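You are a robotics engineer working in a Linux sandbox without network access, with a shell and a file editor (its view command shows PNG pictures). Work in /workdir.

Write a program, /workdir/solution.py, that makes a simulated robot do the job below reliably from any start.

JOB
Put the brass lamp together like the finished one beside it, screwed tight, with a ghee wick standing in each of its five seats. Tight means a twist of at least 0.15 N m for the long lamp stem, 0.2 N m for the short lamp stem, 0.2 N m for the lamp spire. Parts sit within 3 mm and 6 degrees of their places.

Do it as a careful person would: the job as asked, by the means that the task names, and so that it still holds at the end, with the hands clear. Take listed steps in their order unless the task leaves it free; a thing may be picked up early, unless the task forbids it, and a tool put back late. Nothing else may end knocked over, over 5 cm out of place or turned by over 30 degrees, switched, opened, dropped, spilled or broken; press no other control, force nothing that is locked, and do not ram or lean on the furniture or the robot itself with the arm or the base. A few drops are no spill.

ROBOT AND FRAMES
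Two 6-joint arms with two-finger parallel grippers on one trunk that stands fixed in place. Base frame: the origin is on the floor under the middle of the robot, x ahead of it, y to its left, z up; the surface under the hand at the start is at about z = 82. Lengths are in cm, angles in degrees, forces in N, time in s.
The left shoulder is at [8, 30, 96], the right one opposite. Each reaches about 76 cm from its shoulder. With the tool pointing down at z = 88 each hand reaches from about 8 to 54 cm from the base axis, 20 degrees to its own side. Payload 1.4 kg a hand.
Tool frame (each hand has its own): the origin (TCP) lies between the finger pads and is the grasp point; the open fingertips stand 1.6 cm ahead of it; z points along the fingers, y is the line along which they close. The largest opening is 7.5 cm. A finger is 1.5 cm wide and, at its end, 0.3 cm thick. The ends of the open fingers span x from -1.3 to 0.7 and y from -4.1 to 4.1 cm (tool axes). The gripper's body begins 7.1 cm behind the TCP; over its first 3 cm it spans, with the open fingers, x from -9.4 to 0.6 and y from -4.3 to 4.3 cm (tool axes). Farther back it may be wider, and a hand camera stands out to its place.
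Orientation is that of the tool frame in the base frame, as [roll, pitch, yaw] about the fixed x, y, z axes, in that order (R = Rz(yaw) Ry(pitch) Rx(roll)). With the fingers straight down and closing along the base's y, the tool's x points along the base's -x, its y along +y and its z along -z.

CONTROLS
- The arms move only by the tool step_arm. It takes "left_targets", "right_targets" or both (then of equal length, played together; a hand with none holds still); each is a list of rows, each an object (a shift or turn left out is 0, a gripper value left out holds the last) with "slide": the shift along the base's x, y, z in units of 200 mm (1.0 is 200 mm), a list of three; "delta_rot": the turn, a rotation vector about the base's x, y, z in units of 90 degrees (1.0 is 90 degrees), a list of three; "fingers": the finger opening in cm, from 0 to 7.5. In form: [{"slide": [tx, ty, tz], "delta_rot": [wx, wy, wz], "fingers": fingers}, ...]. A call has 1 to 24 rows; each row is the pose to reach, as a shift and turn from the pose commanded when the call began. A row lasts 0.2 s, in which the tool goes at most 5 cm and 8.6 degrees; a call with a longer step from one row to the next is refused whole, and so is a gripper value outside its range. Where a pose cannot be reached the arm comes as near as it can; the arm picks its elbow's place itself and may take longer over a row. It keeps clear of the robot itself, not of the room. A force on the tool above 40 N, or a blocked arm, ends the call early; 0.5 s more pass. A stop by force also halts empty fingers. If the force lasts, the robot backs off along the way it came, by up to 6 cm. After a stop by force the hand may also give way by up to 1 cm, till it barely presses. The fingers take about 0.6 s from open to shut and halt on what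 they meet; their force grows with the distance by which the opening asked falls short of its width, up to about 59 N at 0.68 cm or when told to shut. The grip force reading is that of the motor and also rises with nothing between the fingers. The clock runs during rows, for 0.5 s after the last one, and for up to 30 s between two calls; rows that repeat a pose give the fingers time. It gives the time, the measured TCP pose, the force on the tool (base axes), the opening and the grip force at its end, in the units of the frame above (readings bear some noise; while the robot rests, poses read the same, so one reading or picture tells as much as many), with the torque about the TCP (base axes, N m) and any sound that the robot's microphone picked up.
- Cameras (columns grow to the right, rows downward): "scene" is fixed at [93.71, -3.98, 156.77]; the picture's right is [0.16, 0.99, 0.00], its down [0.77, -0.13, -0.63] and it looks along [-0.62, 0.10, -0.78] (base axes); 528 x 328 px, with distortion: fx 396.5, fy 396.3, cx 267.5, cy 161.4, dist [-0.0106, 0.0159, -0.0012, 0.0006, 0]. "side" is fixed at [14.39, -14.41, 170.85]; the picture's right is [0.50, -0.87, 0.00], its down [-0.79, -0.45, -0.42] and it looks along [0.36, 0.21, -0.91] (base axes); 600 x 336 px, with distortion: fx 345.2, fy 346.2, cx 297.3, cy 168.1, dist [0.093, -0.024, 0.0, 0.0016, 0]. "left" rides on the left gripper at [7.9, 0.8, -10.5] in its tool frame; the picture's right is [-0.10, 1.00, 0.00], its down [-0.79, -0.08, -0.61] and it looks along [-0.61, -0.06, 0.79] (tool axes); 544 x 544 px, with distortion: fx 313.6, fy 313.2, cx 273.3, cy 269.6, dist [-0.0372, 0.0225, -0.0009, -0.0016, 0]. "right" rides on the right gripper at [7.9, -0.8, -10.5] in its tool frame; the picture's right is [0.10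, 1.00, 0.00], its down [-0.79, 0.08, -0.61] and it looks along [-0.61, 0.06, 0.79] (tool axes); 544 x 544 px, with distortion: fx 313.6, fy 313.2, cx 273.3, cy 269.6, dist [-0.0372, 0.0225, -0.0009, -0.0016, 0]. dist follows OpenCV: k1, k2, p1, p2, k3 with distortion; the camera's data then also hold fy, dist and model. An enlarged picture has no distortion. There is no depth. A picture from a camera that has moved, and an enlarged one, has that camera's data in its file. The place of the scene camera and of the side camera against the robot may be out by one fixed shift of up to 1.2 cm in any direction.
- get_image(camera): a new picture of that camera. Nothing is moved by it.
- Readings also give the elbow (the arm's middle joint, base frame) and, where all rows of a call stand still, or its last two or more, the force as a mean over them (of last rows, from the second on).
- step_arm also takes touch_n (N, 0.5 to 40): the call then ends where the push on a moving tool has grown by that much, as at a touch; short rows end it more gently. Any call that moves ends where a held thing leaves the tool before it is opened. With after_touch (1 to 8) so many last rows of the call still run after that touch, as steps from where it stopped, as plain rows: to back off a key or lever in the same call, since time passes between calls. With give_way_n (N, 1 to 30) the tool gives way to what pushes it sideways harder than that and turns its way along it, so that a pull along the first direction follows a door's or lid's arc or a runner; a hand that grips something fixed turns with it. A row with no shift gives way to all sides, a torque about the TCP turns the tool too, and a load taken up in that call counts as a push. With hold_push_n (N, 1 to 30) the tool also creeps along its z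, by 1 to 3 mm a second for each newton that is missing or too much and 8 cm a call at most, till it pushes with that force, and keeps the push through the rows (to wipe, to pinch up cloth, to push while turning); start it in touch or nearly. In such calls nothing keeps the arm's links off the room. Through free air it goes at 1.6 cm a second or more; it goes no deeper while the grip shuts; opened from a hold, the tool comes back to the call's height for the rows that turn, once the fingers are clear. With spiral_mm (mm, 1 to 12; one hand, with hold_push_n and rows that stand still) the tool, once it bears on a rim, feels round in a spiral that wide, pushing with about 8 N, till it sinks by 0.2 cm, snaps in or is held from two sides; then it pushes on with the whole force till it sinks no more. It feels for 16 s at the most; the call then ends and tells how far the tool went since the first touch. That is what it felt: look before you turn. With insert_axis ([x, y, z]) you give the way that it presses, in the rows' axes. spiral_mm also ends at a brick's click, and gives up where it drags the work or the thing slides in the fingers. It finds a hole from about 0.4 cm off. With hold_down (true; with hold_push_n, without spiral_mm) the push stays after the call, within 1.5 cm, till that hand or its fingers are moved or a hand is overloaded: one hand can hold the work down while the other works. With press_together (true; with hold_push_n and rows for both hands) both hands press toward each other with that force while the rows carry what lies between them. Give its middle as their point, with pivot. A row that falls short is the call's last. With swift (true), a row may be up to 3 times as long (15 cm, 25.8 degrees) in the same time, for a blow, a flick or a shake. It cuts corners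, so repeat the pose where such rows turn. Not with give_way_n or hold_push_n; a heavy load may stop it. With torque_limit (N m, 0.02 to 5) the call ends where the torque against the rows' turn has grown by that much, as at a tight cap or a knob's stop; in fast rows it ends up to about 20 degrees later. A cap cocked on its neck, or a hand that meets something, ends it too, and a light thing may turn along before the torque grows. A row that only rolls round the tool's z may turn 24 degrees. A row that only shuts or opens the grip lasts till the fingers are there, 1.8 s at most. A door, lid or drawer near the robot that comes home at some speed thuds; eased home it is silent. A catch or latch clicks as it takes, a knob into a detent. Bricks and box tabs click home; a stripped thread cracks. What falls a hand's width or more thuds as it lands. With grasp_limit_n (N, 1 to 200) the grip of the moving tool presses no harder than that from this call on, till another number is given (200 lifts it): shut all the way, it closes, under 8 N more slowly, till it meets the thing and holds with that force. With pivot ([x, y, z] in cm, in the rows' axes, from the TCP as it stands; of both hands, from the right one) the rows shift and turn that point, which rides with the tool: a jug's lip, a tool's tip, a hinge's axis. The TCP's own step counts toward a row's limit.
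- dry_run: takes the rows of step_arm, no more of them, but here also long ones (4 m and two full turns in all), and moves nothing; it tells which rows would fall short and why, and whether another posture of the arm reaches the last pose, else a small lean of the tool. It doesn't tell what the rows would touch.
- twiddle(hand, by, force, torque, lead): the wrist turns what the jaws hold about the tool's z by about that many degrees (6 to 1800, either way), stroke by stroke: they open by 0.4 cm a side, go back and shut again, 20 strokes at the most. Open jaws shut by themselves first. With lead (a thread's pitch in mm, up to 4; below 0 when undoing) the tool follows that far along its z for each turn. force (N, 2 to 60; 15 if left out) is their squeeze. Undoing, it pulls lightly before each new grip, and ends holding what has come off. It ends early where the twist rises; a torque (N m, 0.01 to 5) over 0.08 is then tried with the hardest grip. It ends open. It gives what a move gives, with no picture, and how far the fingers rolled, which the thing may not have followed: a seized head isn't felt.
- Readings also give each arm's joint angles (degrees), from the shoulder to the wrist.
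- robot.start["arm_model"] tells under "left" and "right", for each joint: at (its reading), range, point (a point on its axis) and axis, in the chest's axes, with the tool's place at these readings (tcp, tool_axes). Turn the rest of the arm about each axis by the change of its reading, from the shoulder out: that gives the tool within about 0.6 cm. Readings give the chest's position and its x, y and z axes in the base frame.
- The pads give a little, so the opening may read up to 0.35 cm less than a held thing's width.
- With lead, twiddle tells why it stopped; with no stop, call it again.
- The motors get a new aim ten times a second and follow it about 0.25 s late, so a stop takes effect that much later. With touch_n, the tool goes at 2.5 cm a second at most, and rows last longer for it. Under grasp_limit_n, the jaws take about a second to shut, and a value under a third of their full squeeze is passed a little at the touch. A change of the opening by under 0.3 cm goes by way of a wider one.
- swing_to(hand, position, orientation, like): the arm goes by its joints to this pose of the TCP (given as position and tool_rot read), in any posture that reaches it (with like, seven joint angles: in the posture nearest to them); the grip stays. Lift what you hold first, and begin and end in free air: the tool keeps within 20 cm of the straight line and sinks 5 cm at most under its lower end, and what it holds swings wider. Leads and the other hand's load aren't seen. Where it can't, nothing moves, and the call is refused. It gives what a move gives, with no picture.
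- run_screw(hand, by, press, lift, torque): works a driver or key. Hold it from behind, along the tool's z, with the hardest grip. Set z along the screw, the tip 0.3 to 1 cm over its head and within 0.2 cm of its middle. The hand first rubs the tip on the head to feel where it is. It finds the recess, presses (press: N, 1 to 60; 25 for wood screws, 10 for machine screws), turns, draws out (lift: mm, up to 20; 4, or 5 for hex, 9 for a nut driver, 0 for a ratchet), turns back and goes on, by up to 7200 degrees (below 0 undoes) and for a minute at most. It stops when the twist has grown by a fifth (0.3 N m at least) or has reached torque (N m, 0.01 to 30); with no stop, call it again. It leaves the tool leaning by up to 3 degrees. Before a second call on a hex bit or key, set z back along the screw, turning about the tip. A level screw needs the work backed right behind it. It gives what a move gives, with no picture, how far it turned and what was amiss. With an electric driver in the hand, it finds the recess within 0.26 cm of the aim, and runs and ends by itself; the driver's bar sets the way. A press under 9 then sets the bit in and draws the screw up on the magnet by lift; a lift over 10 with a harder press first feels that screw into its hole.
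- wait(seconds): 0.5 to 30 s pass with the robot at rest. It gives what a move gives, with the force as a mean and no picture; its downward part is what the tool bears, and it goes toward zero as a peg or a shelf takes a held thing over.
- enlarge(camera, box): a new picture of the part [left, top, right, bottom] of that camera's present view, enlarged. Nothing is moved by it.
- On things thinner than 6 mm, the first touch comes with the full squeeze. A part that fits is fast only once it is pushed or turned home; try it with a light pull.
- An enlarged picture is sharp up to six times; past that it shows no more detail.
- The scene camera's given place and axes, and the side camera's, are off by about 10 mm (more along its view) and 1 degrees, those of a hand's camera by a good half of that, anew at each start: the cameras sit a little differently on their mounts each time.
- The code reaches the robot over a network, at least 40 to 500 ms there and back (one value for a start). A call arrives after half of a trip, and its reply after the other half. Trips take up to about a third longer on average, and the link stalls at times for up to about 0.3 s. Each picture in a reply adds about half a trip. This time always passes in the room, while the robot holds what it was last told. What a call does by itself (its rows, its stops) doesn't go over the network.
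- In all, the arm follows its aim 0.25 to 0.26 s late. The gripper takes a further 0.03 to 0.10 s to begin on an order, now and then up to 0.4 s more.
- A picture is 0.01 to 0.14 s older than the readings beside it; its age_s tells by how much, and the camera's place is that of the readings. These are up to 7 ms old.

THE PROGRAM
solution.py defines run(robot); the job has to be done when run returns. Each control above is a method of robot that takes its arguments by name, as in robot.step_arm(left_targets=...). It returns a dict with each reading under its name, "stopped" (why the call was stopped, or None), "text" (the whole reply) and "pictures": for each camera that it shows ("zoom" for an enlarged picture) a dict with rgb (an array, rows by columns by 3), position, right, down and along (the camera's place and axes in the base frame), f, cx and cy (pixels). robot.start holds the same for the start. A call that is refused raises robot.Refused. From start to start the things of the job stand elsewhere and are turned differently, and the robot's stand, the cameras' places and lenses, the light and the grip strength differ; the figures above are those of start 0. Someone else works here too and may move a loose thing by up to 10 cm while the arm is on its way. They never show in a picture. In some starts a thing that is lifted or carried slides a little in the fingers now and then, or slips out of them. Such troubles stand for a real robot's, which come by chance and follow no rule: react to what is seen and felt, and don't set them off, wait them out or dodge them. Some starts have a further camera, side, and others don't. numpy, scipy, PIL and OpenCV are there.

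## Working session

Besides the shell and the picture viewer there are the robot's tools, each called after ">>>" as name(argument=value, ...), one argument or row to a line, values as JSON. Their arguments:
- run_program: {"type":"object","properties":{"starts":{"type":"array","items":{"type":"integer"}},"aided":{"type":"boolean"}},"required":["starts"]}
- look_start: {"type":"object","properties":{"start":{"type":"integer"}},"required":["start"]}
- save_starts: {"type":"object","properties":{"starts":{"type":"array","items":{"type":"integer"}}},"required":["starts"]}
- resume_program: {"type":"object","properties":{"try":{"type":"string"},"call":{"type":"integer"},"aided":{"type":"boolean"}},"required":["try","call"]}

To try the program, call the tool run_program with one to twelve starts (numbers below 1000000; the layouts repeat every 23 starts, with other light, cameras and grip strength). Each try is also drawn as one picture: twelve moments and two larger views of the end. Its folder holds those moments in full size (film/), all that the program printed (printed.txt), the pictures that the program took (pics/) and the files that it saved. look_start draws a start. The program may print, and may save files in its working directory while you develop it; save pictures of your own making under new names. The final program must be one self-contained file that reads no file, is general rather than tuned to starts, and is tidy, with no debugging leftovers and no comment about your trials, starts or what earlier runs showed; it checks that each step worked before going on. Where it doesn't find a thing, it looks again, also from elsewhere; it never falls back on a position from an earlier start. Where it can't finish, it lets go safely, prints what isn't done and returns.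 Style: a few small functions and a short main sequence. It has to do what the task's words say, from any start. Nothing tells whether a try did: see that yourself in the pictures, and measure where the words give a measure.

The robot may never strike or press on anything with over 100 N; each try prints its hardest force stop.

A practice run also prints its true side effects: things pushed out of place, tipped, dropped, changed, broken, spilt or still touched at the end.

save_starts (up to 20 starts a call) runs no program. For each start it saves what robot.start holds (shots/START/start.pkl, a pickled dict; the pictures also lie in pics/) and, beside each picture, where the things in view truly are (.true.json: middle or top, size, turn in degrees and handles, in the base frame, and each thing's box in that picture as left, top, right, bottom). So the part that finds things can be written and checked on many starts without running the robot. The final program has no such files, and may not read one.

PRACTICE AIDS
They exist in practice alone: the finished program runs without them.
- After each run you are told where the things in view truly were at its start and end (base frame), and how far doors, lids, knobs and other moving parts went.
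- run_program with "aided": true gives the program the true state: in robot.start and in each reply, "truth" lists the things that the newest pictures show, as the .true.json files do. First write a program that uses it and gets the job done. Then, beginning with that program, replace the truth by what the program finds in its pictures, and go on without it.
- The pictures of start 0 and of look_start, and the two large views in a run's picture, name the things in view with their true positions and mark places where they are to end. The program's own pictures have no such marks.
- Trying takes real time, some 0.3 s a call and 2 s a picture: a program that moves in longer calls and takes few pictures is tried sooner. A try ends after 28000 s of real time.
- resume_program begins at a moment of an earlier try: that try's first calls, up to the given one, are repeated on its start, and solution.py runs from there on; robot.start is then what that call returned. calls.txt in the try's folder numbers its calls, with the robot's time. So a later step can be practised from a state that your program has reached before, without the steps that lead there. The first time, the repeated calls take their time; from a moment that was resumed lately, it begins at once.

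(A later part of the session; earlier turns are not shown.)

```bash
sed -n 905,1413p /workdir/solution.py
```

```text
    return views


# ---------------------------------------------------------------- finding things

# What is looked for, in this order, how much of its outline it must show, whether it may rest askew, and on other things.
STAGES = [(("finished lamp", "dish", "lamp", "collar"), 0.43), (THREADED, 0.5), (("wick",), 0.7),
          (LEVEL, 0.48, True), (("wick",), 0.48), (("wick",), 0.52, True), (LEVEL, 0.42, True, True)]


def grid(middle, half, step):
    xs, ys = (np.arange(m - h, m + h, step) for m, h in zip(middle, np.broadcast_to(half, 2)))
    return np.stack(np.meshgrid(xs, ys, COUNTER), -1).reshape(-1, 3)


def at_rest(thing, axes, spot=ORIGIN):
    """The thing with these axes, resting with its middle over the spot."""
    skin = thing.placed(pose(axes=axes)).skin()
    return thing.placed(pose(spot - [*axes[:2, 2] * (skin @ axes[:, 2]).mean(), skin[:, 2].min()], axes))


def ways_to_rest(thing, tilt):
    if thing.kind == "board":
        yaws = range(-90, 90, 3)
    elif tilt:
        yaws = range(0, 360, 24 if thing.kind == "wick" else 12)
    else:
        yaws = [0] if thing.is_round else range(0, 360 if thing.kind == "lamp" else 72, 12)
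    return [at_rest(thing, turn(yaw * UP) @ turn([0, tilt, 0])) for yaw in yaws]


def proposals(views, shapes, places, shown, count, blur=2.5):
    """Tries the shapes at all the places, in the views that show each place, and gives the best few."""
    found, cells, yellower = [], places[:, :2] // 12, bool((places[:, 2] < COUNTER + 2).all())
    for cell, shape in itertools.product(np.unique(cells, axis=0), shapes):
        some = (cells == cell).all(1)
        spots, middle, total = places[some], places[some].mean(0), 0
        for view, sees in zip(views, shown[:, some]):
            if sees.any():
                points, outward = view.outline(shape.placed(pose(middle) @ shape.T))
                total = total + sees * view.agreement(points + (spots - middle)[:, None], outward, yellower, blur).mean(1)
        scores = total / (shown[:, some].sum(0) + 0.3)
        found += [(scores[i], spots[i], shape) for i in peaks(scores, spots, count)]
    best = peaks(np.array([row[0] for row in found]), np.array([row[1] for row in found]), count)
    return [shape.placed(pose(spot) @ shape.T) for _, spot, shape in (found[i] for i in best)]


def peaks(scores, places, count, apart=1.8):
    order, best = np.argsort(-scores), []
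    while len(order) and len(best) < count:
        best.append(order[0])
        order = order[norm(places[order] - places[order[0]]) > apart]
    return best


def slack(thing, shift):
    """The spread of a resting thing's pose."""
    if thing.is_raised:
        return spread(shift, 5, 0.15, 8)
    return spread(shift, 5, 0.05, 8) if thing.tilt > 3 else spread(shift, 0, 0, 0 if thing.is_round else 4)


def adjust(scene, views, reaches=(6, 4, 3, 2, 2)):
    """Brings the cameras of these views and all known things into agreement."""
    marks = scene.things + [scene.board]
    free = {thing: slack(thing, 0.5) for thing in marks} | {view.camera: spread(0.7, 0.7, spin=0.7) for view in views}
    refine(views, marks, free, reaches)


def find_board(scene, view):
    places = grid((50, 0), (24, 45), 0.8)
    yellowness = packed(cv2.blur(view.rgb @ [0.5, 0.5, -1], (99, 99)))
    places = places[view.shows(places) & (sample(yellowness, view.project(places)) > 25)]
    boards = proposals([view], ways_to_rest(scene.board, 0), places, np.ones((1, len(places))), 3, blur=5)
    boards += [Thing("board", moved(board.T, by=90 * UP)) for board in boards]
    for board in boards:
        search([view], [board], board, spread(0.8, 0.5, spin=1.5), blurs=(6, 4, 2))
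    if not boards:
        raise Trouble("the board was not found")
    scene.board = max(boards, key=lambda board: evidence([view], board))
    level = pose([*scene.board.place[:2], COUNTER], turn(bearing(scene.board.T[:, 0]) * UP))
    view.camera.T, scene.board.T = level @ inverse(scene.board.T) @ view.camera.T, level


def overlaps(thing, others, piled):
    """Whether the thing cuts into another or, unless things may be piled, lies in the hollows of its lower part."""
    skin = thing.skin()
    hull = Block(skin)
    return any((hull.distance(other.skin()) < -0.15 - 0.2 * piled).any() or np.median(Block(low).distance(skin)) < -0.8 * piled
               for other in others for low in [other.skin()[other.skin()[:, 2] < other.place[2] + 10]]
               if norm(other.place - thing.place) < 20)


def golden_places(scene, views, places):
    """The places that look golden though no known thing is there, and which views show each."""
    golden = np.array([view.is_golden(places + UP) for view in views])
    gaps, _ = cKDTree(np.vstack([ORIGIN, *(thing.skin() for thing in scene.things)])).query(places + UP, distance_upper_bound=1)
    some = golden.any(0) & (gaps > 0.7)
    shown = np.array([view.shows(places[some] + 0.5 * UP, scene.things) for view in views])
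    likely = (golden[:, some] & shown).sum(0) > 0.6 * shown.sum(0)
    return places[some][likely], shown[:, likely]


def find_kinds(scene, views, kinds, least, askew=False, piled=False, places=None):
    """Adds the lost things of these kinds, the most telling outlines first."""
    found, places = [], resting_places(scene, scene.things * piled) if places is None else places
    for kind in (kind for kind in scene.lost if kind in kinds):
        shape, likely = Thing(kind, pose(), PIECES.get(kind, lamp_pieces(scene.done))), golden_places(scene, views, places)
        for tilt in TILTS.get(kind, [0]):
            ways = [way for more in ((-14, 0, 14) if askew and tilt else [0]) for way in ways_to_rest(shape, tilt + more)]
            found += proposals(views, ways, *likely, 9 if kind == "wick" else 3)
    for thing in found:
        error = spread(0.5, 8, 0.5 - 0.35 * piled, 8) if askew else slack(thing, 0.3)
        search(views, [thing], thing, error, blurs=(4, 3) * askew + (2.5, 1.5), others=scene.things)
        refine(views, [thing], {thing: error}, (3, 2, 2), scene.things)
    while found := [thing for thing in found if thing.kind in scene.lost
                    and not overlaps(thing, scene.things, piled) and match(views, thing, scene.things) > least]:
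        found.sort(key=lambda thing: evidence(views, thing, scene.things))
        scene.things.append(found.pop())


def find_on_lamp(scene, views):
    """Adds the next part if it is lost and stands on the lamp, screwed down or not."""
    kind, place = scene.to_do[0]
    if kind in scene.lost and kind != "wick" and scene.all("lamp"):
        found = [Thing(kind, scene.lamp.T @ pose(place + rise * UP, shape.T[:3, :3]))
                 for rise in (0, 0.3, 0.6, 1) for shape in ways_to_rest(Thing(kind, pose()), 0)]
        for part in found:
            refine(views, [part], {part: slack(part, 0.1)}, others=scene.things)
        part = max(found, key=lambda part: evidence(views, part, scene.things))
        scene.things += [part] * bool(match(views, part, scene.things) > 0.45)


def resting_places(scene, supports=()):
    """Places all over the counter and the board, or on the low parts of the supports."""
    places = grid((50, 10), (30, 56), 0.4)
    low = np.vstack([ORIGIN, *(thing.skin()[thing.skin()[:, 2] < thing.place[2] + 2] for thing in supports)])
    tops = [low[near, 2].max(initial=0) for near in cKDTree(low[:, :2]).query_ball_point(places[:, :2], 0.8)]
    return np.c_[places[:, :2], np.maximum(scene.ground(places), np.array(tops) - 0.2)]


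def find_lost(scene, views, stages):
    for stage in stages:
        find_on_lamp(scene, views)
        find_kinds(scene, views, *stage)
    adjust(scene, views)


def check(scene, kind):
    """Books each step with a part of this kind as done or not, by whether close pictures show the part in its place."""
    lamp, places = scene.lamp, [place for other, place in STEPS if other == kind]
    views = look(scene, scene.left, {lamp: slack(lamp, 0.3)}, lamp.at(places[0][2]))
    for place in places:
        part = Thing(kind, lamp.T @ pose(place))
        scene.book((kind, place), False)
        refine(views, [part], {part: spread(0.2, 3, 0.1)}, (5, 3, 2), scene.things)
        sits = norm(inner(lamp.T, part.place) - place) < 0.29 and part.tilt < 6
        scene.book((kind, place), sits and match(views, part, scene.things) > 0.45)
    return views


def views_into(scene, arm, point, back, leans):
    """The hand's pictures of a point from above it and so far back, from several sides."""
    views = []
    for heading in arm.heading_to(point) + np.array([35, -35, 0]):
        poses = [pose(point + ring(-back, 11, np.radians(heading)), tool_axes(heading, lean)) for lean in leans]
        if poses := [T for T in poses if leeway(arm.joints_for(T)) > 1 and min(Room(scene, arm).gaps(arm.joints_for(T))) > 2]:
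            travel(scene, arm, poses[0])
            views += look(scene, arm, {})
    return views


def search_dish(scene):
    """Looks into the mounted dish for wicks, in their seats or not."""
    level, floor = WICK_PLACES[0][2] + 0.1, grid((0, 0), 5.8, 0.2) * [1, 1, 0]
    views = views_into(scene, scene.left, scene.lamp.at(level - 0.3), 8, (35, 45, 55))[:-1] + check(scene, "wick")
    find_kinds(scene, views, ["wick"], 0.55, places=floor[abs(norm(floor) - 3.9) < 1.9] + scene.lamp.at(level))


def search_loose_dish(scene, dish, overview):
    arm = min(scene.arms, key=lambda arm: norm(dish.place - arm.shoulder[:3, 3]))
    find_kinds(scene, [overview, *views_into(scene, arm, dish.at(-1), 3, (0, 10, 20, 30, 40))], *STAGES[-1])
    park(scene, arm)


def locate(scene, view, error):
    """Finds a camera's true pose from the known things in its picture; tells whether that worked."""
    marks, given = scene.things + [scene.board], view.camera.T
    search([view], marks, view.camera, error, blurs=(12, 8, 8, 6, 4, 3, 2), others=marks)
    refine([view], marks, {view.camera: spread(0.7, 1, spin=1)})
    found = np.concatenate([hits([view], mark, marks) for mark in marks])
    if found.sum() < 0.35 * len(found) + 30:
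        view.camera.T = given
    return view.camera.T is not given


def fit_mount(arm, views):
    """Finds the hand camera's place on the gripper from where its pictures show the fingers."""
    outlines = [(FINGER_OUTLINE + (0, arm.width / 2, 0)) * (1, side, 1) for side in (1, -1)]
    fingers = [Thing("fingers", np.eye(4), [(Wire(outline, ORIGIN, golden=False), ORIGIN) for outline in outlines])]
    views = [copy.copy(view) for view in views]
    for view in views:
        view.camera, view.links = arm.mount, []
    search(views, fingers, arm.mount, spread(0.4, 0.4, spin=0.4), blurs=(8, 6, 5, 4, 3, 2, 1.5))
    refine(views, fingers, {arm.mount: spread(0.2, 0.2, spin=0.2)}, reaches=(4, 3, 2, 2))


def look_under(scene, arm):
    """Looks with the hand's camera for what the arm hides from the scene camera at the start."""
    view = View(scene.lenses[arm.name], Camera(arm.T @ arm.mount.T), scene.links(arm.name))
    locate(scene, view, spread(1.3, 3, spin=3))
    find_kinds(scene, [view], *STAGES[0])
    arm.tip = inverse(arm.T) @ moved(arm.T, (view.camera.T @ inverse(arm.mount.T) - arm.T)[:3, 3] * (1, 1, 0))


def look_around(scene, arm, overview, shift):
    """Pictures of the things from several poses of the hand; they also tell where the hand and its aim truly are."""
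    middle, views, joints, trails = np.mean([thing.place for thing in scene.things + [scene.board]], 0), [], [], [arm.trail]
    out = max(min(norm((middle - arm.shoulder[:3, 3])[:2]) - 20, 40) + shift, 27)
    for swing, distance, height, heading, lean in ((0, 26, 101, 0, 12), (25, 24, 102, 10, 20), (0, out, 98, 0, 42),
                                                   (-22, out - 2, 99, 45, 30), (14, out - 4, 100, -40, 28)):
        T = reach_pose(arm, arm.heading_to(middle) + arm.side * swing + shift, distance, height, arm.side * heading, lean)
        if leeway(arm.joints_for(T)) > 1 and min(Room(scene, arm).gaps(arm.joints_for(T))) > 4:
            travel(scene, arm, T, WIDE_OPEN)
            trails.append(arm.trail)
            if locate(scene, view := scene.hand_view(arm), spread(1.3, 3, spin=3)):
                views, joints = views + [view], joints + [arm.q]
                if len(views) == 2:
                    find_lost(scene, [overview, *views], STAGES[:1])
                arm.calibrate(joints, views)
    arm.aim = solve_joints(moved(link_poses(arm.aim)[-1], *np.mean(trails, 0)))
    park(scene, arm)
    return joints, views


def drop_doubtful(scene, views, least):
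    scene.things = [thing for thing in scene.things if (hits(views, thing, scene.things) - least).sum() >= 0]
    scene.things = [thing for thing in scene.things if scene.all("lamp") or not thing.is_raised]


def survey(scene, shift):
    """Looks for all the things from the scene camera and both hands, and calibrates the cameras and the arms on them."""
    overview = scene.mosaic()
    if not scene.things:
        find_board(scene, overview)
    else:
        adjust(scene, [overview], (10, 6, 4, 3, 2))
    drop_doubtful(scene, [overview], 0.4)
    find_lost(scene, [overview], [stage for stage in STAGES if len(stage) == 2])
    for arm in scene.arms:
        if not arm.has_moved:
            look_under(scene, arm)
            leave_start(scene, arm)
        park(scene, arm)
    tours = {arm: look_around(scene, arm, overview, shift) for arm in scene.arms}
    views = [overview] + [view for _, seen in tours.values() for view in seen]
    adjust(scene, views)
    drop_doubtful(scene, views, 0.45)
    scene.things = scene.without(*(wick for wick in scene.all("wick") if wick.is_raised or match(views, wick, scene.things) < 0.75))
    find_lost(scene, views, STAGES[:4])
    for arm, (joints, seen) in tours.items():
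        fit_mount(arm, seen)
        arm.calibrate(joints, seen)
    if len(scene.done) >= len(LEVEL):
        search_dish(scene)
    elif set(scene.lost) & set(LEVEL) and scene.all("dish"):
        search_loose_dish(scene, scene.all("dish")[0], overview)
    find_lost(scene, views, STAGES[4:])
    scene.home = scene.lamp.place.copy()
    places = np.vstack([scene.board.skin(), scene.any("finished lamp")[0].place, *(thing.place for thing in scene.things)])
    scene.zone = scene.zone or Block([(x, y, z) for x, y, _ in places for z in (0, 2 * COUNTER)])
    return views




# ---------------------------------------------------------------- choosing grips and places

# A way to hold a thing: how freely (not at all below 0), the tool's heading and lean, and its lean against the thing.
Way = collections.namedtuple("Way", "ease heading lean slant", defaults=[0] * 4)
Move = collections.namedtuple("Move", "ease arm thing take goal leave", defaults=[0, None, None, Way(), None, Way()])
EASY, STROKE_STEP, MOST_SKEW = 1.6, 7.5, 16


def grip_pose(thing, heading, lean):
    """The hand's pose to grip a thing; on one that leans or lies the fingers close nearly square to its axis."""
    point, depth = thing.at(thing.grip.height), thing.grip.depth
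    if thing.lies:
        point[2], depth = max(point[2], thing.bottom + 1.2), 0.95
    if thing.leans:
        skew = (heading - bearing(thing.axis) + 90) % 180 - 90
        heading += np.clip(skew, -MOST_SKEW, MOST_SKEW) - skew
    return pose(point, tool_axes(heading, lean)) @ pose(-depth * UP)


def stand_off(T, share=1.0):
    return moved(T, share * (2.5 * UP - 3.5 * T[:3, 2]))


def approach(T):
    return [stand_off(T), stand_off(T, 2.2)]


def opening(thing):
    return min(WIDE_OPEN, thing.grip.width + thing.grip.play)


def ease(room, poses, width, floor=0):
    """How freely the arm takes all these poses, by the joints' leeway and the gaps; not exact below floor."""
    joints = [room.arm.joints_for(T) for T in poses]
    least = supple = min(EASY, *(leeway(q) / 8 for q in joints))
    for q in joints:
        if least > floor:
            gap, fingertips = room.gaps(q, width)
            least = min(least, supple * max(gap - 0.4, (gap - 0.1) / 10) / EASY if fingertips > 0.1 else -1)
    return least


def ways_to_hold(scene, arm, thing, leans=None, rise=2, *left_out):
    """The best way at each of these leans to grip the thing and lift it by rise."""
    room, ways = Room(scene, arm, thing, *left_out), []
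    leans = range(-48 if thing.lies else 24, 60, 4) if leans is None else leans
    if thing.leans:
        choices = [(bearing(side * thing.axis) + np.array([0, -MOST_SKEW, MOST_SKEW]), side * thing.tilt) for side in (1, -1)]
    else:
        choices = [(arm.heading_to(thing.place) + np.array(sorted(range(-126, 127, 9), key=abs)), 0)]
    for lean, (headings, tilt) in itertools.product(leans, choices):
        best = Way()
        for heading in headings:
            cost = (0.04 if thing.leans else 0.003) * abs(heading - headings[0]) + 0.004 * abs(abs(lean) - 36)
            if EASY - cost > best.ease:
                T = grip_pose(thing, heading, lean)
                value = ease(room, [T, moved(T, rise * UP), *approach(T)], opening(thing), best.ease)
                best = max(best, Way(value * (1 - cost / EASY), heading, lean, lean + tilt))
        ways += [best] * bool(best.ease > 0)
    return ways


def freest(moves):
    return max([Move(), *moves], key=lambda move: move.ease)


def best_move(scene, arm, thing, takes, goal, rise=2, tip=0):
    """The freest way from one of these grips to the goal, where the thing may be left tipped by tip degrees."""
    leans = [lean for lean in range(-52, 60, 4) if goal.lies or any(abs(lean - take.slant) <= tip for take in takes)]
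    leaves = ways_to_hold(scene, arm, Thing(goal.kind, goal.T, held_by=thing.grip), leans, rise, thing)
    return freest(Move(2 / (1 / take.ease + 1 / leave.ease) * (1 - tipped / 50), arm, thing, take, goal, leave)
                  for leave in leaves for take in takes if (tipped := abs(take.slant - leave.slant)) <= tip)


def elbow_room(scene, thing, spots, *left_out):
    """The gap that the thing would have to the others at each spot; below 0 where it can't stand."""
    skin = inner(thing.T, thing.skin())
    radius, base = (norm(points[:, :2]).max() for points in (skin, skin[skin[:, 2] < 0.1]))
    others = np.vstack([other.skin()[:, :2] for other in scene.without(thing, *left_out)])
    brink = abs(scene.board_distance(spots)) - base - 0.7
    return np.where(brink > 0, cKDTree(others).query(spots[:, :2])[0] - radius, brink)


def free_spots(scene, thing, arms, reach):
    """Some spots with room for the thing, if possible within this reach of these arms."""
    spots = grid(scene.board.place[:2], (26, 44), 1.0)
    spots[:, 2] = scene.ground(spots)
    spots = spots[scene.zone.distance(spots) < -2]
    far = np.max([norm((spots - arm.shoulder[:3, 3])[:, :2]) for arm in arms], 0)
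    gaps = elbow_room(scene, thing, spots)
    scores = np.minimum(gaps, 6) - 0.4 * np.maximum(far - reach, 0) - 0.03 * norm(spots - thing.place)
    spots, scores = spots[gaps > 1], scores[gaps > 1]
    return spots[peaks(scores, spots, 8, 4)]


def standing_moves(scene, thing):
    """Moves that stand the thing on a free spot."""
    tip = thing.leans * (30 if thing.kind == "wick" else 10)
    return [move for arm in scene.arms if (takes := ways_to_hold(scene, arm, thing))
            for spot in free_spots(scene, thing, (arm, scene.left), 50)
            if (move := best_move(scene, arm, thing, takes, at_rest(thing, np.eye(3), spot), tip=tip)).ease]


def laying_move(scene, thing):
    """A move that lays a lying thing so that it can be stood up next."""
    best = Move()
    for arm, swing in itertools.product(scene.arms, (120, -120, 85, -85, 0)):
        takes, axes = ways_to_hold(scene, arm, thing), turn(swing * UP) @ turn([0, thing.tilt, 0])
        goals = [at_rest(thing, turn(arm.heading_to(spot) * UP) @ axes, spot) for spot in free_spots(scene, thing, [arm], 42)]
        move = freest(best_move(scene, arm, thing, takes, goal, tip=42) for goal in goals[:5] if takes)
        if move.ease > best.ease:
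            after = freest(standing_moves(scene.changed([thing], move.goal), move.goal))
            best = freest([best, move._replace(ease=min(move.ease, after.ease + move.ease / 50))])
    return best


def handiness(scene, arm, thing, leans, *left_out):
    """How freely the arm could take the thing once the lamp stands complete."""
    future = scene.changed(left_out, Thing("finished lamp", scene.lamp.T))
    return max((way.ease for way in ways_to_hold(future, arm, thing, leans)), default=0)


def best_move_aside(scene, thing, helps=lambda goal: True):
    def worth(move):
        after = handiness(scene, scene.left, move.goal, (40, 48), thing)
        return 2 / (1 / move.ease + 1 / (after + 0.3 * thing.leans)) if (after or thing.leans) and helps(move.goal) else 0

    best = freest(move._replace(ease=worth(move)) for move in standing_moves(scene, thing))
    return freest([best, laying_move(scene, thing)]) if thing.lies and best.ease < 0.25 else best


def next_move(scene, thing, goal, rise):
    """The left arm's move that brings the thing to its goal, or else a move that prepares for that."""
    move = best_move(scene, scene.left, thing, ways_to_hold(scene, scene.left, thing) * (not thing.leans), goal, rise)
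    if move.take.ease < 0.45 * EASY and move.take.ease < 0.45 * (aside := best_move_aside(scene, thing)).ease:
        move = aside
    if move.take.ease < 0.1 and (clearing := clearing_move(scene, thing)).take.ease > move.take.ease:
        move = clearing
    return move


def clearing_move(scene, thing):
    """A move that takes away one of the loose things that keep the hands from this one."""
    def is_free(*new):
        return any(way.ease > 0.2 for arm in scene.arms for way in ways_to_hold(scene.changed(gone, *new), arm, thing))

    gone, others = [], [other for other in scene.loose if other is not thing and not thing.is_over_brass([other])]
    for other in sorted(others, key=lambda other: norm(other.skin() - thing.at(thing.grip.height)).min())[:4]:
        gone.append(other)
        if is_free():
            return best_move_aside(scene, other, is_free)
    return Move()


def rolling_path(scene, thing):
    """The arm and the poses with which shut fingertips roll a lying thing nearer and into the open."""
    middle, radius = thing.at(thing.grip.height), thing.grip.width / 2
    others, best = cKDTree(np.vstack([other.skin() for other in scene.without(thing)])), (0, None, None)

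    def worth(shift):
        far = min(norm((middle + shift - arm.shoulder[:3, 3])[:2]) for arm in scene.arms)
        outside = scene.zone.distance((middle + shift)[None])[0]
        return others.query(thing.skin() + shift)[0].clip(0, 6).mean() - max(far, 55) - max(outside, -2)

    for arm, angle in itertools.product(scene.arms, (90, -90, 50, -50, 130, -130)):
        room, along = Room(scene, arm, thing), ring(1, 0, np.radians(bearing(thing.axis) + angle))
        gain = (worth(5 * along) - worth(ORIGIN) + 0.5) * np.sin(np.radians(angle)) ** 2
        starts = [(middle - (radius + 1.4) * along, gain), (middle + radius * (0.6 * UP - 0.7 * along), gain / 3)]
        for (start, value), swing, lean, spin in itertools.product(starts, range(-60, 61, 20), range(30, 61, 5), (0, 90, -90)):
            if (value := value * np.cos(np.radians(lean + abs(spin) / 9))) > best[0]:
                T = pose(start, tool_axes(arm.heading_to(start) + swing, lean) @ turn(spin * UP)) @ pose(-FINGER_OUTLINE[3])
                poses = [moved(T, ahead * along + rise * UP) for ahead, rise in ((0, 4), (0, 0), (4, 0), (8, 0), (7, 4))]
                best = max(best, (value * np.tanh(2 * ease(room, poses, SHUT)), arm, poses), key=lambda path: path[0])
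    if not best[1]:
        raise Trouble(f"the {thing.kind} lies out of reach")
    return best[1:]


def widest_sweep(scene, part):
    """The lean and the headings of the longest stroke that turns a part on the lamp, and the heading to come in by."""
    room, straight = Room(scene, scene.left, part, scene.lamp), scene.left.heading_to(part.place)
    best = 0, [], 0
    for lean in (40, 32, 48, 56, 64):
        poses = {heading: grip_pose(part, heading, lean) for heading in straight - np.arange(-8, 9) * STROKE_STEP}
        for is_free, run_of in itertools.groupby(poses, key=lambda heading: ease(room, [poses[heading]], opening(part)) > 1):
            sweep = list(run_of)
            if is_free and len(sweep) > len(best[1]) + 1:
                if entries := [heading for heading in sweep if ease(room, approach(poses[heading]), opening(part)) > 0.6]:
                    best = lean, sweep, around(entries, straight, 0)[0]
    if len(best[1]) < 5:
        raise Trouble(f"there is no room to turn the {part.kind}")
    return best


def sweep_poses(scene, part, lean, headings, shift=ORIGIN):
    """The poses of a stroke that also shifts the lamp, through those headings that are still free where it now stands."""
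    room, poses = Room(scene, scene.left, part, scene.lamp), [grip_pose(part, heading, lean) for heading in headings]
    poses = [T for T in poses if ease(room, [T], opening(part)) > 0.3]
    if len(poses) < 2:
        raise Trouble(f"there is no room to turn the {part.kind}")
    shifted = list(map(moved, poses, np.linspace(0, shift, len(poses))))
    return shifted if ease(room, shifted, opening(part)) > 0.2 else poses


def around(headings, middle, angle):
    """The part of a sweep, this angle wide, that lies nearest to the middle."""
    return sorted(sorted(headings, key=lambda heading: abs(heading - middle))[:2 + int(angle / STROKE_STEP - 0.5)], reverse=True)


def handiest_wick(scene):
    """A wick that is on the lamp already, or else the one that is easiest to take."""
    def worth(wick):
        arms = scene.arms if wick.lies or not ways_to_hold(scene, scene.left, wick, (32, 40)) else [scene.left]
        ways = [way for arm in arms for way in ways_to_hold(scene, arm, wick, (-40, -16, 8, 32) if wick.lies else (32, 40))]
        return wick.is_raised, max(ways, default=[0])[0] / len(arms)

    return max(scene.any("wick"), key=worth)


def seat_angles(scene, turned=0):
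    """The empty seats' angles round the lamp, from its side toward the left shoulder, after a clockwise turn."""
    near = scene.left.heading_to(scene.lamp.place) + turned - bearing(scene.lamp.T[:, 0])
    return np.array([(bearing(place) - near) % 360 - 180 for _, place in scene.to_do])


def homeward(scene):
    """A small shift that undoes the lamp's creeping and keeps it clear of the finished lamp and within easy reach."""
    most = 32 / np.ptp(scene.lamp.skin()[:, 2]).clip(12)
    spots = scene.lamp.place + np.vstack([ORIGIN, *(ring(r, 0, np.arange(0, 6.2, 0.4)) for r in (most / 2, most))])
    gaps = elbow_room(scene, Thing("foot", scene.lamp.T), spots, scene.lamp)
    apart, far = norm(spots - scene.any("finished lamp")[0].place), norm((spots - scene.left.shoulder[:3, 3])[:, :2])
    scores = 3 * np.minimum(gaps, 3) + 2 * np.minimum(apart, 21) - np.maximum(far, 50) - 0.8 * norm(spots - scene.home)
    return spots[scores.argmax()] - scene.lamp.place
```

```bash
sed -n 1413,1740p /workdir/solution.py
```

```text
    return spots[scores.argmax()] - scene.lamp.place


# ---------------------------------------------------------------- handling the parts

IN_HAND = spread(0.3, 3, spin=2)
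NEAR = spread(0, 0, 0.1)
TIGHT = {"long stem": 0.15, "short stem": 0.2, "spire": 0.2}  # N m
IDLE_TWIST = 0.13  # N m that the joints' friction adds to the reading
PUSH = 12.5  # N down on the lamp, so that the friction under its foot bears that twist


def reach_for(scene, arm, thing, heading, lean):
    """Brings the open fingers round the thing, looking at it on the way."""
    park(scene, scene.other(arm))
    travel(scene, arm, stand_off(grip_pose(thing, heading, lean), 2.2), opening(thing))
    planned, is_in_dish = thing.at(thing.grip.height), thing.kind == "wick" and thing.is_raised
    for share in (1, 0.25, 0):
        look(scene, arm, {thing: slack(thing, 0.3) + NEAR * (thing is not scene.lamp)}, planned if is_in_dish else None)
        if norm(thing.at(thing.grip.height) - planned) > 1:
            raise Trouble(f"the {thing.kind} has moved")
        arm.glide(stand_off(grip_pose(thing, heading, lean), share), pace=0.6)
    arm.settle(grip_pose(thing, heading, lean))


def holds_load(arm):
    if arm.load:
        arm.send([arm.aim] * 3, SHUT)
    return arm.load and arm.squeeze > 2


def grip(arm, thing):
    arm.send([(arm.aim + arm.q) / 2])
    arm.send([arm.aim] * 3, 0 if thing.lies else SHUT, grasp_limit_n=thing.grip.squeeze)
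    if abs(arm.width - thing.grip.width) > 0.5 or arm.squeeze < 2:
        raise Trouble(f"the fingers did not close on the {thing.kind}")


def pick_up(scene, arm, thing, way):
    reach_for(scene, arm, thing, way.heading, way.lean)
    grip(arm, thing)
    held, width = thing.placed(inverse(arm.T) @ thing.T), arm.width
    point = held.at(thing.grip.height)
    arm.load, arm.lift = thing, thing.grip.weight
    arm.hold = moved(held.T, (0, -point[1], 0), turn_between(held.axis, held.axis * (1, 0, 1)), point)
    arm.glide(moved(arm.T, 2 * UP), pace=0.3)
    if arm.width < width - 0.5 or arm.squeeze < 2:
        raise Trouble(f"the {thing.kind} slipped")


def let_go(arm):
    arm.relax()
    play, arm.load = arm.load.grip.play if arm.load else 2, None
    arm.send([], arm.width + play)


def resting_pose(scene, arm, goal, T):
    """The hand's pose near T that rests its load on the goal's spot, turned like the goal as far as there is room."""
    room, by = Room(scene, arm, goal), turn_between((T @ arm.hold)[:3, 2], goal.axis)
    for share in (1, 0.75, 0.5, 0.25, 0):
        held = arm.load.placed(moved(T, by=share * by) @ arm.hold)
        x, y, _ = goal.at(1) - held.at(1)
        resting = moved(T, (x, y, goal.bottom - held.bottom), share * by)
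        if ease(room, [resting], arm.width) > 0.2:
            break
    return resting


def put_down(scene, arm, goal, way):
    """Lowers the load till it bears on the counter, and leaves it there."""
    thing, T = arm.load, grip_pose(goal, way.heading, way.lean)
    travel(scene, arm, moved(resting_pose(scene, arm, goal, T), 2 * UP))
    for height in (0.7, -0.15):
        look(scene, arm, {thing: IN_HAND})
        arm.glide(moved(resting_pose(scene, arm, goal, T), height * UP), pace=0.2)
    let_go(arm)
    thing.T = moved(thing.T, by=turn_between(thing.axis, goal.axis))
    thing.T[2, 3] += goal.bottom - thing.bottom
    arm.glide(stand_off(arm.T, 2.2), pace=0.4)
    look(scene, arm, {thing: slack(thing, 0.4) + goal.lies * spread(0, 8, 0.25)})


def carried_to(arm, T, point):
    """The hand's pose nearest to T that has its load upright on this point."""
    held = arm.load.placed(T @ arm.hold)
    return moved(T, point - held.place, turn_between(held.axis, UP), held.place)


def lower_in(scene, place, mouth):
    """Lines the left hand's load up over a place on the lamp, whose stud or rim begins mouth above it, and lowers it."""
    arm, thing, lamp = scene.left, scene.left.load, scene.lamp
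    reach = outer(lamp.T, place + mouth * UP) - arm.shoulder[:3, 3]
    slant = -reach * [1, 1, 0] * reach[2] / dot(reach[:2], reach[:2])

    def way_in(height):
        return outer(lamp.T, place) + height * UP + max(height - mouth + 0.1, 0) * slant

    for _ in range(16):
        views = look(scene, arm, {thing: IN_HAND, lamp: slack(lamp, 0.3)}, way_in(mouth))
        height = thing.place[2] - way_in(0)[2]
        aside = norm(thing.place - way_in(height))
        if thing.leans or match(views, lamp, scene.things) < SEEN:
            break
        if aside < 0.25 and height < 0.2:
            return
        if aside < 0.25 and height < mouth - 0.25:
            arm.glide(carried_to(arm, arm.T, way_in(-0.15)), pace=0.2)
        elif aside < 0.09 and thing.tilt < 2 and mouth + 0.1 < height < mouth + 0.7:
            arm.dip(height - max(mouth - 0.7, -0.2))
        else:
            if height < mouth + 0.1:
                arm.dip(height - mouth - 0.5)
            arm.settle(carried_to(arm, arm.T, way_in(mouth + 0.4)), (0.05, 0.05, 0.2), arm.hold[:3, 3])
    raise Trouble(f"the {thing.kind} did not go into its place")


def fit_on(scene, place, mouth, way):
    """Leaves the left hand's load in a place on the lamp, or else lifts it clear again."""
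    arm = scene.left
    above = carried_to(arm, pose(axes=tool_axes(way.heading, way.lean)), outer(scene.lamp.T, place + (mouth + 1.8) * UP))
    travel(scene, arm, above)
    try:
        lower_in(scene, place, mouth)
    except Trouble:
        arm.glide(moved(arm.T, ((above - arm.T)[2, 3] + 1) * UP), pace=0.3)
        raise
    let_go(arm)
    arm.glide(stand_off(arm.T, 2), pace=0.5)


def carry_out(scene, move, finish=None):
    """Makes the move; if it can't be finished, puts the thing back."""
    origin = move.thing.placed(move.thing.T)
    pick_up(scene, move.arm, move.thing, move.take)
    try:
        (finish or functools.partial(put_down, scene, move.arm, move.goal))(move.leave)
    except Trouble:
        if holds_load(move.arm):
            put_down(scene, move.arm, origin, move.take)
        raise


def roll(scene, thing):
    arm, (above, *poses) = rolling_path(scene, thing)
    park(scene, scene.other(arm))
    travel(scene, arm, above, SHUT)
    look(scene, arm, {})
    arm.settle(above, 0.3)
    for T in poses:
        arm.glide(T, pace=0.12)


def bring(scene, thing, place, mouth):
    """Puts a thing in a place on the lamp, first freeing it, standing it up or passing it nearer if need be."""
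    for _ in range(7):
        goal = thing.placed(scene.lamp.T @ pose(place))
        move = next_move(scene, thing, goal, mouth + 1.8)
        if move.goal is goal:
            return carry_out(scene, move, functools.partial(fit_on, scene, place, mouth))
        if not move.ease:
            break
        carry_out(scene, move)
    if thing.lies and not thing.is_raised:
        roll(scene, thing)
    raise Trouble(f"the {thing.kind} could not be gripped where it was")


def stroke(scene, part, lean, headings, push, shift=ORIGIN):
    """Turns a part on the lamp clockwise through the headings; gives the twist that this took at the end."""
    arm, lamp = scene.left, scene.lamp
    arm.glide(sweep_poses(scene, part, lean, headings)[0])
    look(scene, arm, {part: spread(0.3, 1, 0.1), lamp: slack(lamp, 0.3)})
    first, *poses = sweep_poses(scene, part, lean, headings, shift)
    arm.settle(first, 0.3)
    grip(arm, part)
    arm.lift, hold = -push, inner(arm.T, part.at(part.grip.height))
    arm.follow([arm.q, *map(arm.joints_for, poses)], rest=3)
    twist, (x, y, _) = arm.moment[2], outer(arm.T, hold)
    let_go(arm)
    lamp.T, part.T = (pose((x, y, thing.place[2]), lamp.T[:3, :3]) for thing in (lamp, part))
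    return twist


def back_out(arm, part, heading, lean):
    arm.glide(grip_pose(part, heading, lean))
    arm.glide(stand_off(arm.T, 2), pace=0.6)


def screw_tight(scene, part):
    """Screws the part down till two strokes in a row have taken the twist that is asked for."""
    (lean, headings, entry), tight = widest_sweep(scene, part), TIGHT[part.kind] + IDLE_TWIST
    short = around(headings, entry, 45)
    reach_for(scene, scene.left, part, entry, lean)
    for count in range(int(2500 / STROKE_STEP / (len(headings) - 1))):
        if (stroke(scene, part, lean, headings, PUSH if count else 3) > tight
                and stroke(scene, part, lean, short, PUSH, homeward(scene)) > tight
                and abs(part.place - scene.lamp.at(LEVEL[part.kind]))[2] < 0.2):
            break
    else:
        raise Trouble(f"the {part.kind} did not come tight")
    for _ in range(3):
        if norm(shift := homeward(scene)) > 1:
            stroke(scene, part, lean, short, 3, shift)
    back_out(scene.left, part, entry, lean)


def join(scene, part, place):
    """Checks that the part sits in its place; from then on it is a piece of the lamp."""
    if not part.is_round:
        scene.lamp.T = pose(scene.lamp.place, turn(bearing(part.T[:, 0]) * UP))
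    scene.things.remove(part)
    scene.book((part.kind, place), True)
    check(scene, part.kind)
    if (part.kind, place) in scene.to_do:
        raise Trouble(f"the {part.kind} does not sit in its place")


def find_yaw(scene):
    """Finds how the lamp has turned: by the dish's spouts, then by the wicks."""
    lamp = scene.lamp
    views = look(scene, scene.left, {}, lamp.at(LEVEL["dish"]))
    for yaws in (range(-36, 36, 6), range(0, 360, 72)):
        trials = [lamp.placed(moved(lamp.T, by=yaw * UP)) for yaw in yaws]
        edges = [[view.edges(trial, scene.without(lamp)) for view in views] for trial in trials]
        scores = [np.concatenate([view.agreement(points[None], outward, rim, 4)[0]
                                  for view, (points, _, outward, rim) in zip(views, row) if len(points)]).mean() for row in edges]
        lamp.T = trials[np.argmax(scores)].T
        refine(views, [lamp], {lamp: slack(lamp, 0.3)}, (8, 5, 3), scene.things)


def turn_lamp(scene, angle):
    """Turns the whole lamp by its spire, clockwise so that it stays tight, as far as one stroke goes."""
    lamp = scene.lamp
    lean, headings, entry = widest_sweep(scene, lamp)
    headings = around(headings, entry, angle)
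    reach_for(scene, scene.left, lamp, entry, lean)
    stroke(scene, lamp, lean, headings, 0, homeward(scene))
    lamp.T = moved(lamp.T, by=(headings[-1] - headings[0]) * UP)
    back_out(scene.left, lamp, entry, lean)
    find_yaw(scene)


def make_room(scene, part):
    """Moves those other parts aside that could not be gripped any more once the lamp has grown."""
    for thing in scene.loose:
        if thing is not part and not any(handiness(scene, arm, thing, None, *scene.loose) > 0.6 for arm in scene.arms):
            if (move := best_move_aside(scene, thing)).ease:
                carry_out(scene, move)


def mount(scene, kind, place):
    part, lamp, rest = scene.any(kind)[0], scene.lamp, resting_place(kind, place)
    if norm(part.place - outer(lamp.T, rest)) > 1 or part.place[2] > lamp.at(rest[2] + 0.28)[2]:
        make_room(scene, part)
        bring(scene, part, rest, lamp.skin()[:, 2].max() - lamp.at(rest[2])[2])
    if kind in THREADED:
        screw_tight(scene, part)
    if not lamp.is_round:
        find_yaw(scene)
    join(scene, part, place)


def set_wick(scene):
    """Sets a wick in a side seat; after the first, the lamp is turned to bring all the empty seats within reach."""
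    wick = handiest_wick(scene)
    if wick.is_raised and not best_move_aside(scene, wick).ease:
        turn_lamp(scene, 75)
        raise Trouble("a wick that lies in the dish was out of reach")
    if wick.is_raised:
        carry_out(scene, best_move_aside(scene, wick))
    for _ in range(6):
        if len(scene.to_do) < 5 and abs(seat_angles(scene)).max() > 124:
            turn_lamp(scene, min(range(0, 360, 3), key=lambda turned: max(abs(seat_angles(scene, turned)).max(), 100)))
    _, place = scene.to_do[abs(seat_angles(scene) + 85).argmin()]
    bring(scene, wick, np.array(place), 0.3)
    join(scene, wick, place)


# ---------------------------------------------------------------- the job

def free_hand(scene, arm):
    """Sets down what the hand still holds, opens it and draws it back; its load then counts as lost."""
    load = arm.load
    if holds_load(arm):
        height = load.bottom - scene.ground(load.place)
        arm.glide(moved(arm.T, -min(height, 3) * UP), pace=0.2)
    if load or Room(scene, arm).gaps(arm.q)[0] < 2.5:
        let_go(arm)
        arm.glide(stand_off(arm.T, 2), pace=0.4)
    park(scene, arm)
    scene.things = scene.without(load)


def attempt(scene, action, *arguments):
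    """Tells whether the action went through."""
    try:
        action(scene, *arguments)
    except (Trouble, scene.robot.Refused) as trouble:
        print("Trouble:", trouble)
        return False
    return True


def assemble(scene, shift):
    survey(scene, shift)
    if scene.lost:
        raise Trouble(f"the {scene.lost[0]} was not found")
    while scene.to_do:
        if scene.to_do[0][0] == "wick":
            set_wick(scene)
        else:
            mount(scene, *scene.to_do[0])


def run(robot):
    scene = Scene(robot)
    for shift in (0, 3, -3, 6, -6) * 3:
        attempt(scene, assemble, shift)
        for arm in scene.arms:
            if arm.has_moved and not attempt(scene, free_hand, arm):
                attempt(scene, free_hand, arm)
        if not scene.to_do:
            return print("The lamp is put together and its wicks are set.")
    print("Not done:", ", ".join(kind for kind, _ in scene.to_do))
```

```bash
cd /workdir/dev && cp -r src src_old7 && python3 -m pyflakes /workdir/solution.py 2>&1 | head; awk 'length>120{c++} END{print c " lines >120"}' /workdir/solution.py; awk 'length>120{print FILENAME":"FNR": "length}' src/*.py | wc -l; cat ed.py; cat dbg.py dbg2.py exp7.py; python3 - <<'E'
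import ast,re,collections
s=open('/workdir/solution.py').read()
t=ast.parse(s)
names=[]
for n in ast.walk(t):
    if isinstance(n,(ast.FunctionDef,ast.ClassDef)): names.append(n.name)
for n in t.body:
    if isinstance(n,ast.Assign):
        for x in ast.walk(n.targets[0]):
            if isinstance(x,ast.Name): names.append(x.id)
for n in sorted(set(names)):
    c=len(re.findall(r'\b'+n+r'\b',s))
    if c<2: print('unused',n)
for n in ast.walk(t):
    if isinstance(n,ast.FunctionDef):
        used={x.id for x in ast.walk(n) if isinstance(x,ast.Name) and isinstance(x.ctx,ast.Load)}
        st={x.id for x in ast.walk(n) if isinstance(x,ast.Name) and isinstance(x.ctx,ast.Store)}|{a.arg for a in n.args.args}
        u=st-used-{'_','self'}
        if u: print(n.name,u)
        if n.end_lineno-n.lineno>22: print('long',n.name,n.end_lineno-n.lineno)
E
```

```text
python3.13: No module named pyflakes
40 lines >120
40
def sub(f,a,b):
    import glob
    f=f if '.' in f else glob.glob(f'/workdir/dev/src/{f}_*.py')[0]
    s=open(f).read(); assert s.count(a)==1,(f,a,s.count(a)); open(f,'w').write(s.replace(a,b))
def put(f,name,new):
    """replace top-level def/class name by new text"""
    import glob,re
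    f=f if '.' in f else glob.glob(f'/workdir/dev/src/{f}_*.py')[0]
    s=open(f).read(); m=re.search(r'^(def|class) '+name+r'\b.*?(?=\n\n\n|\n*\Z)',s,re.S|re.M); assert m,name
    open(f,'w').write(s[:m.start()]+new.strip('\n')+s[m.end():] if new else s[:m.start()]+s[m.end():].lstrip('\n'))


# ---- development only
import pickle, time
np.set_printoptions(precision=2, suppress=True, linewidth=220)
NAMES={'lamp foot':'foot','lamp collar':'collar','oil dish':'dish','ghee wick':'wick','long lamp stem':'long stem','short lamp stem':'short stem','lamp spire':'spire','finished brass lamp':'finished lamp','lamp board':'board'}
def truth_things(truth):
    out=[]
    for t in truth:
        if t['name'] in NAMES and t['tilt']==0:
            k=NAMES[t['name']]; T=pose([*t['centre'][:2],t['foot_top_z'][0]],turn([0,0,t['yaw']]))
            if k in('dish','finished lamp'): T=T@pose([0,.7,0],turn([0,0,-90]))
            if k=='board': T=T@pose([0,0,0],turn([0,0,90]))
            out.append(Thing(k,T))
    return out
def draw(v,things,S=1):
    im=cv2.resize(np.ascontiguousarray(v.rgb[...,::-1]),None,fx=S,fy=S,interpolation=cv2.INTER_CUBIC)
    for t in things:
        P,m,o,rim=v.edges(t,things)
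        for (x,y),r in zip((v.project(P)+.5)*S-.5,rim): cv2.circle(im,(int(x*8),int(y*8)),5,(255,0,0) if r else (255,0,255),-1,cv2.LINE_AA,3)
    return im
def mont(ims,cols,f='/workdir/pics/m.png'):
    h=max(i.shape[0] for i in ims); w=max(i.shape[1] for i in ims)
    W=np.zeros((h*((len(ims)+cols-1)//cols),w*cols,3),'u1')
    for k,i in enumerate(ims): W[k//cols*h:k//cols*h+i.shape[0],k%cols*w:k%cols*w+i.shape[1]]=i
    cv2.imwrite(f,W)
class Spy:
    def __init__(s,r): s.r=r; s.start=r.start; s.Refused=r.Refused; s.n=0; s.now=dict(r.start); s.f=None if type(r).__name__=='Replay' else open('rec.pkl','wb'); s.rec('start',{},r.start)
    def __getattr__(s,name):
        if name.startswith('__'): raise AttributeError(name)
        def f(**k):
            s.n+=1; a=getattr(s.r,name)(**k); s.now.update(a); s.rec(name,k,a)
            if a.get('stopped'): print(f'[{s.n}] STOPPED',a['stopped'])
            extra=[l for l in a.get('text','').split('\n') if not l.startswith(('left','right','time','chest','taken','stops so far','stopped')) and 'f, cx' not in l]
            if extra: print(f'[{s.n}] TEXT',extra)
            return a
        return f
    def rec(s,name,k,a):
        if s.f:
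            a=dict(a); a['pictures']={c:{**p,'rgb':cv2.imencode('.png',p['rgb'])[1]} for c,p in (a.get('pictures') or {}).items()}
            pickle.dump((name,k,a),s.f); s.f.flush()
    def __getstate__(s): return {'n':s.n}
    def true(s,kind): return [(t['centre'],t['yaw'],t['tilt'],t['foot_top_z'][0]) for t in s.now.get('truth',[]) if NAMES.get(t['name'])==kind]

def load_rec(f):
    out=[]; f=open(f,'rb')
    while 1:
        try: n,k,a=pickle.load(f)
        except EOFError: return out
        for p in a['pictures'].values(): p['rgb']=cv2.imdecode(p['rgb'],1)
        out.append((n,k,a))
class End(BaseException): pass
class Replay:
    replay=True
    class Refused(Exception): pass
    def __init__(s,run): s.log=load_rec(f'/workdir/runs/{run}/rec.pkl'); s.start=s.log[0][2]; s.i=0
    def __getattr__(s,name):
        def f(**k):
            while name!='step_arm' and s.i+1<len(s.log) and s.log[s.i+1][0]=='step_arm': s.i+=1
            if name=='step_arm' and s.i+1<len(s.log) and (s.log[s.i+1][0]!=name or set(k)!=set(s.log[s.i+1][1]) or len([*k.values()][0])==1<len([*s.log[s.i+1][1].values()][0])-2): return s.log[max(j for j in range(s.i+1) if s.log[j][0] in('start',name))][2]
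            s.i+=1
            if s.i>=len(s.log) or s.log[s.i][0]!=name: raise End(f'diverged at {s.i}')
            return s.log[s.i][2]
        return f
def all_truth(log,upto=10**9):
    d={}
    for n,k,a in log[:upto]:
        for t in a.get('truth') or []:
            if t['name'] in NAMES: d[t['name'],round(t['centre'][0]/2)*(t['name']=='ghee wick'),round(t['centre'][1]/2)*(t['name']=='ghee wick')]=t
    return list(d.values())
def centre(t):
    if t.kind in('dish','finished lamp'): return outer(t.T,[0,0,1.3 if t.kind=='dish' else 13.1])
    return t.at(np.vstack([s.skin+o for s,o in t.pieces])[:,2].max()/2)
def versus(t,truth):
    c=[u for u in truth if NAMES.get(u['name'])==t.kind]
    if not c: return np.full(3,99.),0
    f=lambda u: np.array(u['centre'])+(turn([0,0,u['yaw']])@[0,.7,0])*(t.kind in('dish','finished lamp'))
    u=min(c,key=lambda u:norm(f(u)-centre(t))); return centre(t)-f(u),t.tilt-u['tilt']

# ---- development tracing
import os, traceback
G_={'ims':[],'spy':None}
def state_of(scene):
    def pcs(t): 
        allp=[s for k in PIECES for s,o in PIECES[k]]
        return [(allp.index(s),o) for s,o in t.pieces]
    th=lambda L:[(t.kind,t.T,pcs(t)) for t in L]
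    return dict(things=th(scene.things),home=scene.home,board=scene.board.T,cam=scene.camera.T,lenses=scene.lenses,zone=scene.zone.skin,to_do=scene.to_do,done=scene.done,
        arms=[{k:getattr(a,k) for k in('shoulder','zeros','tip','aim','miss','trim','lift','hold')}|{'mount':a.mount.T,'load':scene.things.index(a.load) if a.load else None,'housing':[s.skin for s,o in a.housing]} for a in scene.arms])
def restore(robot,f):
    d=pickle.load(open(f,'rb')); robot.start={**robot.start,'pictures':d['lenses']}; scene=Scene(robot)
    allp=[s for k in PIECES for s,o in PIECES[k]]; th=lambda L:[Thing(k,T,[(allp[i],o) for i,o in p]) for k,T,p in L]
    scene.things,scene.home,scene.board.T,scene.zone=th(d['things']),d.get('home'),d['board'],Block(d['zone'])
    scene.camera.T,scene.done=d['cam'],[min(STEPS,key=lambda s:norm(np.subtract(s[1],p))) for k,p in d['done']]
    for a,s in zip(scene.arms,d['arms']):
        a.mount.T=s.pop('mount'); l=s.pop('load'); a.housing=[(Block(k),ORIGIN) for k in s.pop('housing')]; a.__dict__.update(s); a.load=None if l is None else scene.things[l]
    return scene
def P(*a):
    with open('log.txt','a') as f: print(f'[{G_["spy"].n}]',*a,file=f)
def save(scene,tag):
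    n=G_['spy'].n; pickle.dump(state_of(scene),open(f'state{n}.pkl','wb')); P('STATE',tag,'t%.0f cpu%.0f real%.0f'%(G_['spy'].now['time'],time.process_time(),time.time()-G_['t0']))
def err(t):
    t=Thing('foot',t.T) if t.kind=='lamp' else t
    e,dt=versus(t,G_['spy'].now.get('truth') or []); return '' if e[0]==99 else f' e{e} dt{dt:.0f}'
_refine=refine
def refine(views,*a,**k):
    G_['views']=views; return _refine(views,*a,**k)
_look=look
def look(scene,arm,free,*a,**k):
    before={t:t.place.copy() for t in free}
    try: return _look(scene,arm,free,*a,**k)
    finally:
        vs=G_['views']; d=difference(arm.tip,np.eye(4))
        P(' look',arm.name[0],'tip %.2f %.1f'%(norm(d[0]),norm(d[1])),*[f'| {t.kind[:5]} m'+'/'.join('%.0f'%(100*match([v],t,scene.things)) for v in vs)+f' d{norm(t.place-before[t]):.2f} {t.place} tilt{t.tilt:.1f}{err(t)}' for t in free],*([f'hold{outer(arm.hold,arm.load.grip.height*UP)} trim{arm.trim+0*arm.q} sag{arm.sag(arm.q)[3]:.1f}'] if arm.load else []))
        mont([cv2.resize(draw(v,scene.things+[scene.board]),None,fx=544/v.size[1],fy=544/v.size[1]) for v in vs],2 if len(vs)>1 else 1,f'look{G_["spy"].n:04d}.jpg')
def wrap(name,show=lambda *a,**k:'',after=lambda r,*a,**k:None):
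    f=globals()[name]
    def g(*a,**k):
        s=show(*a,**k)
        if s is not None: P(name,s)
        r=f(*a,**k); s=after(r,*a,**k)
        if s is not None: P('  ->',name,s)
        return r
    globals()[name]=g
def tr(*kinds): return ' | '.join(f'{k} {G_["spy"].true(k)}' for k in kinds)
wrap('carry_out',lambda sc,m,*a:save(sc,'move') or f'{m.thing.kind} {m.arm.name} take{np.array(m.take)} leave{np.array(m.leave)} to {m.goal.place} tilt{m.goal.tilt:.0f}')
wrap('grip',lambda *a:None,lambda r,arm,t:f'w{arm.width} f{G_["spy"].now[arm.name+"_grasp_force"]} at{inner(arm.T,t.at(t.grip.height))}')
wrap('pick_up',lambda *a:None,lambda r,sc,arm,t,w:f'w{arm.width} short{arm.aim-arm.q-arm.sag(arm.q)} sag{arm.sag(arm.q)} {t.place}{err(t)}')
wrap('put_down'); wrap('fit_on',lambda sc,p,m,w:save(sc,'fit') or f'{p} {m:.2f}')
wrap('stroke',lambda *a:None,lambda r,sc,part,*a:f'{r} '+tr(part.kind,'foot'))
wrap('screw_tight',lambda sc,p:save(sc,'screw') or ''); wrap('turn_lamp'); wrap('free_hand',lambda sc,a:a.name); wrap('find_yaw',lambda sc:f'{bearing(sc.lamp.T[:,0]):.0f}',lambda r,sc:f'{bearing(sc.lamp.T[:,0]):.0f} '+tr('dish')); wrap('mount',lambda sc,k,p:save(sc,'mount') or k); wrap('set_wick',lambda sc:save(sc,'wick') or '')
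wrap('survey',after=lambda vs,sc,*a:f'{len(vs)} views lost {sc.lost} done {len(sc.done)} '+' '.join(f'\n     {t.kind[:5]} m{100*match(vs,t,sc.things):.0f} {t.place} tilt{t.tilt:.0f}{err(t)}' for t in sc.things))
def spy(robot,n=0):
    G_['spy']=Spy(robot); G_['spy'].n=n; G_['t0']=time.time(); return G_['spy']
wrap('roll',lambda sc,t:save(sc,'roll') or tr(t.kind),lambda r,sc,t:tr(t.kind))

_run=run; MAXTROUBLE=8
def attempt(scene,action,*a):
    try: action(scene,*a); return True
    except (Trouble,scene.robot.Refused) as t:
        P('TROUBLE',t,[f.name for f in traceback.extract_tb(t.__traceback__) if f.name!='g']); print(G_['spy'].n,'Trouble:',t)
        G_['nt']=G_.get('nt',0)+1
        if G_['nt']>=MAXTROUBLE: raise End()
        return False
def run(robot):
    try: _run(spy(robot))
    except End: pass
    except Exception: P(traceback.format_exc()); print(traceback.format_exc()[-300:])
    P('END t%.0f cpu%.0f real%.0f'%(G_['spy'].now['time'],time.process_time(),time.time()-G_['t0']))
unused run
long travel 28
long survey 31
long lower_in 25
edges {'eye'}
hides {'eye'}
```

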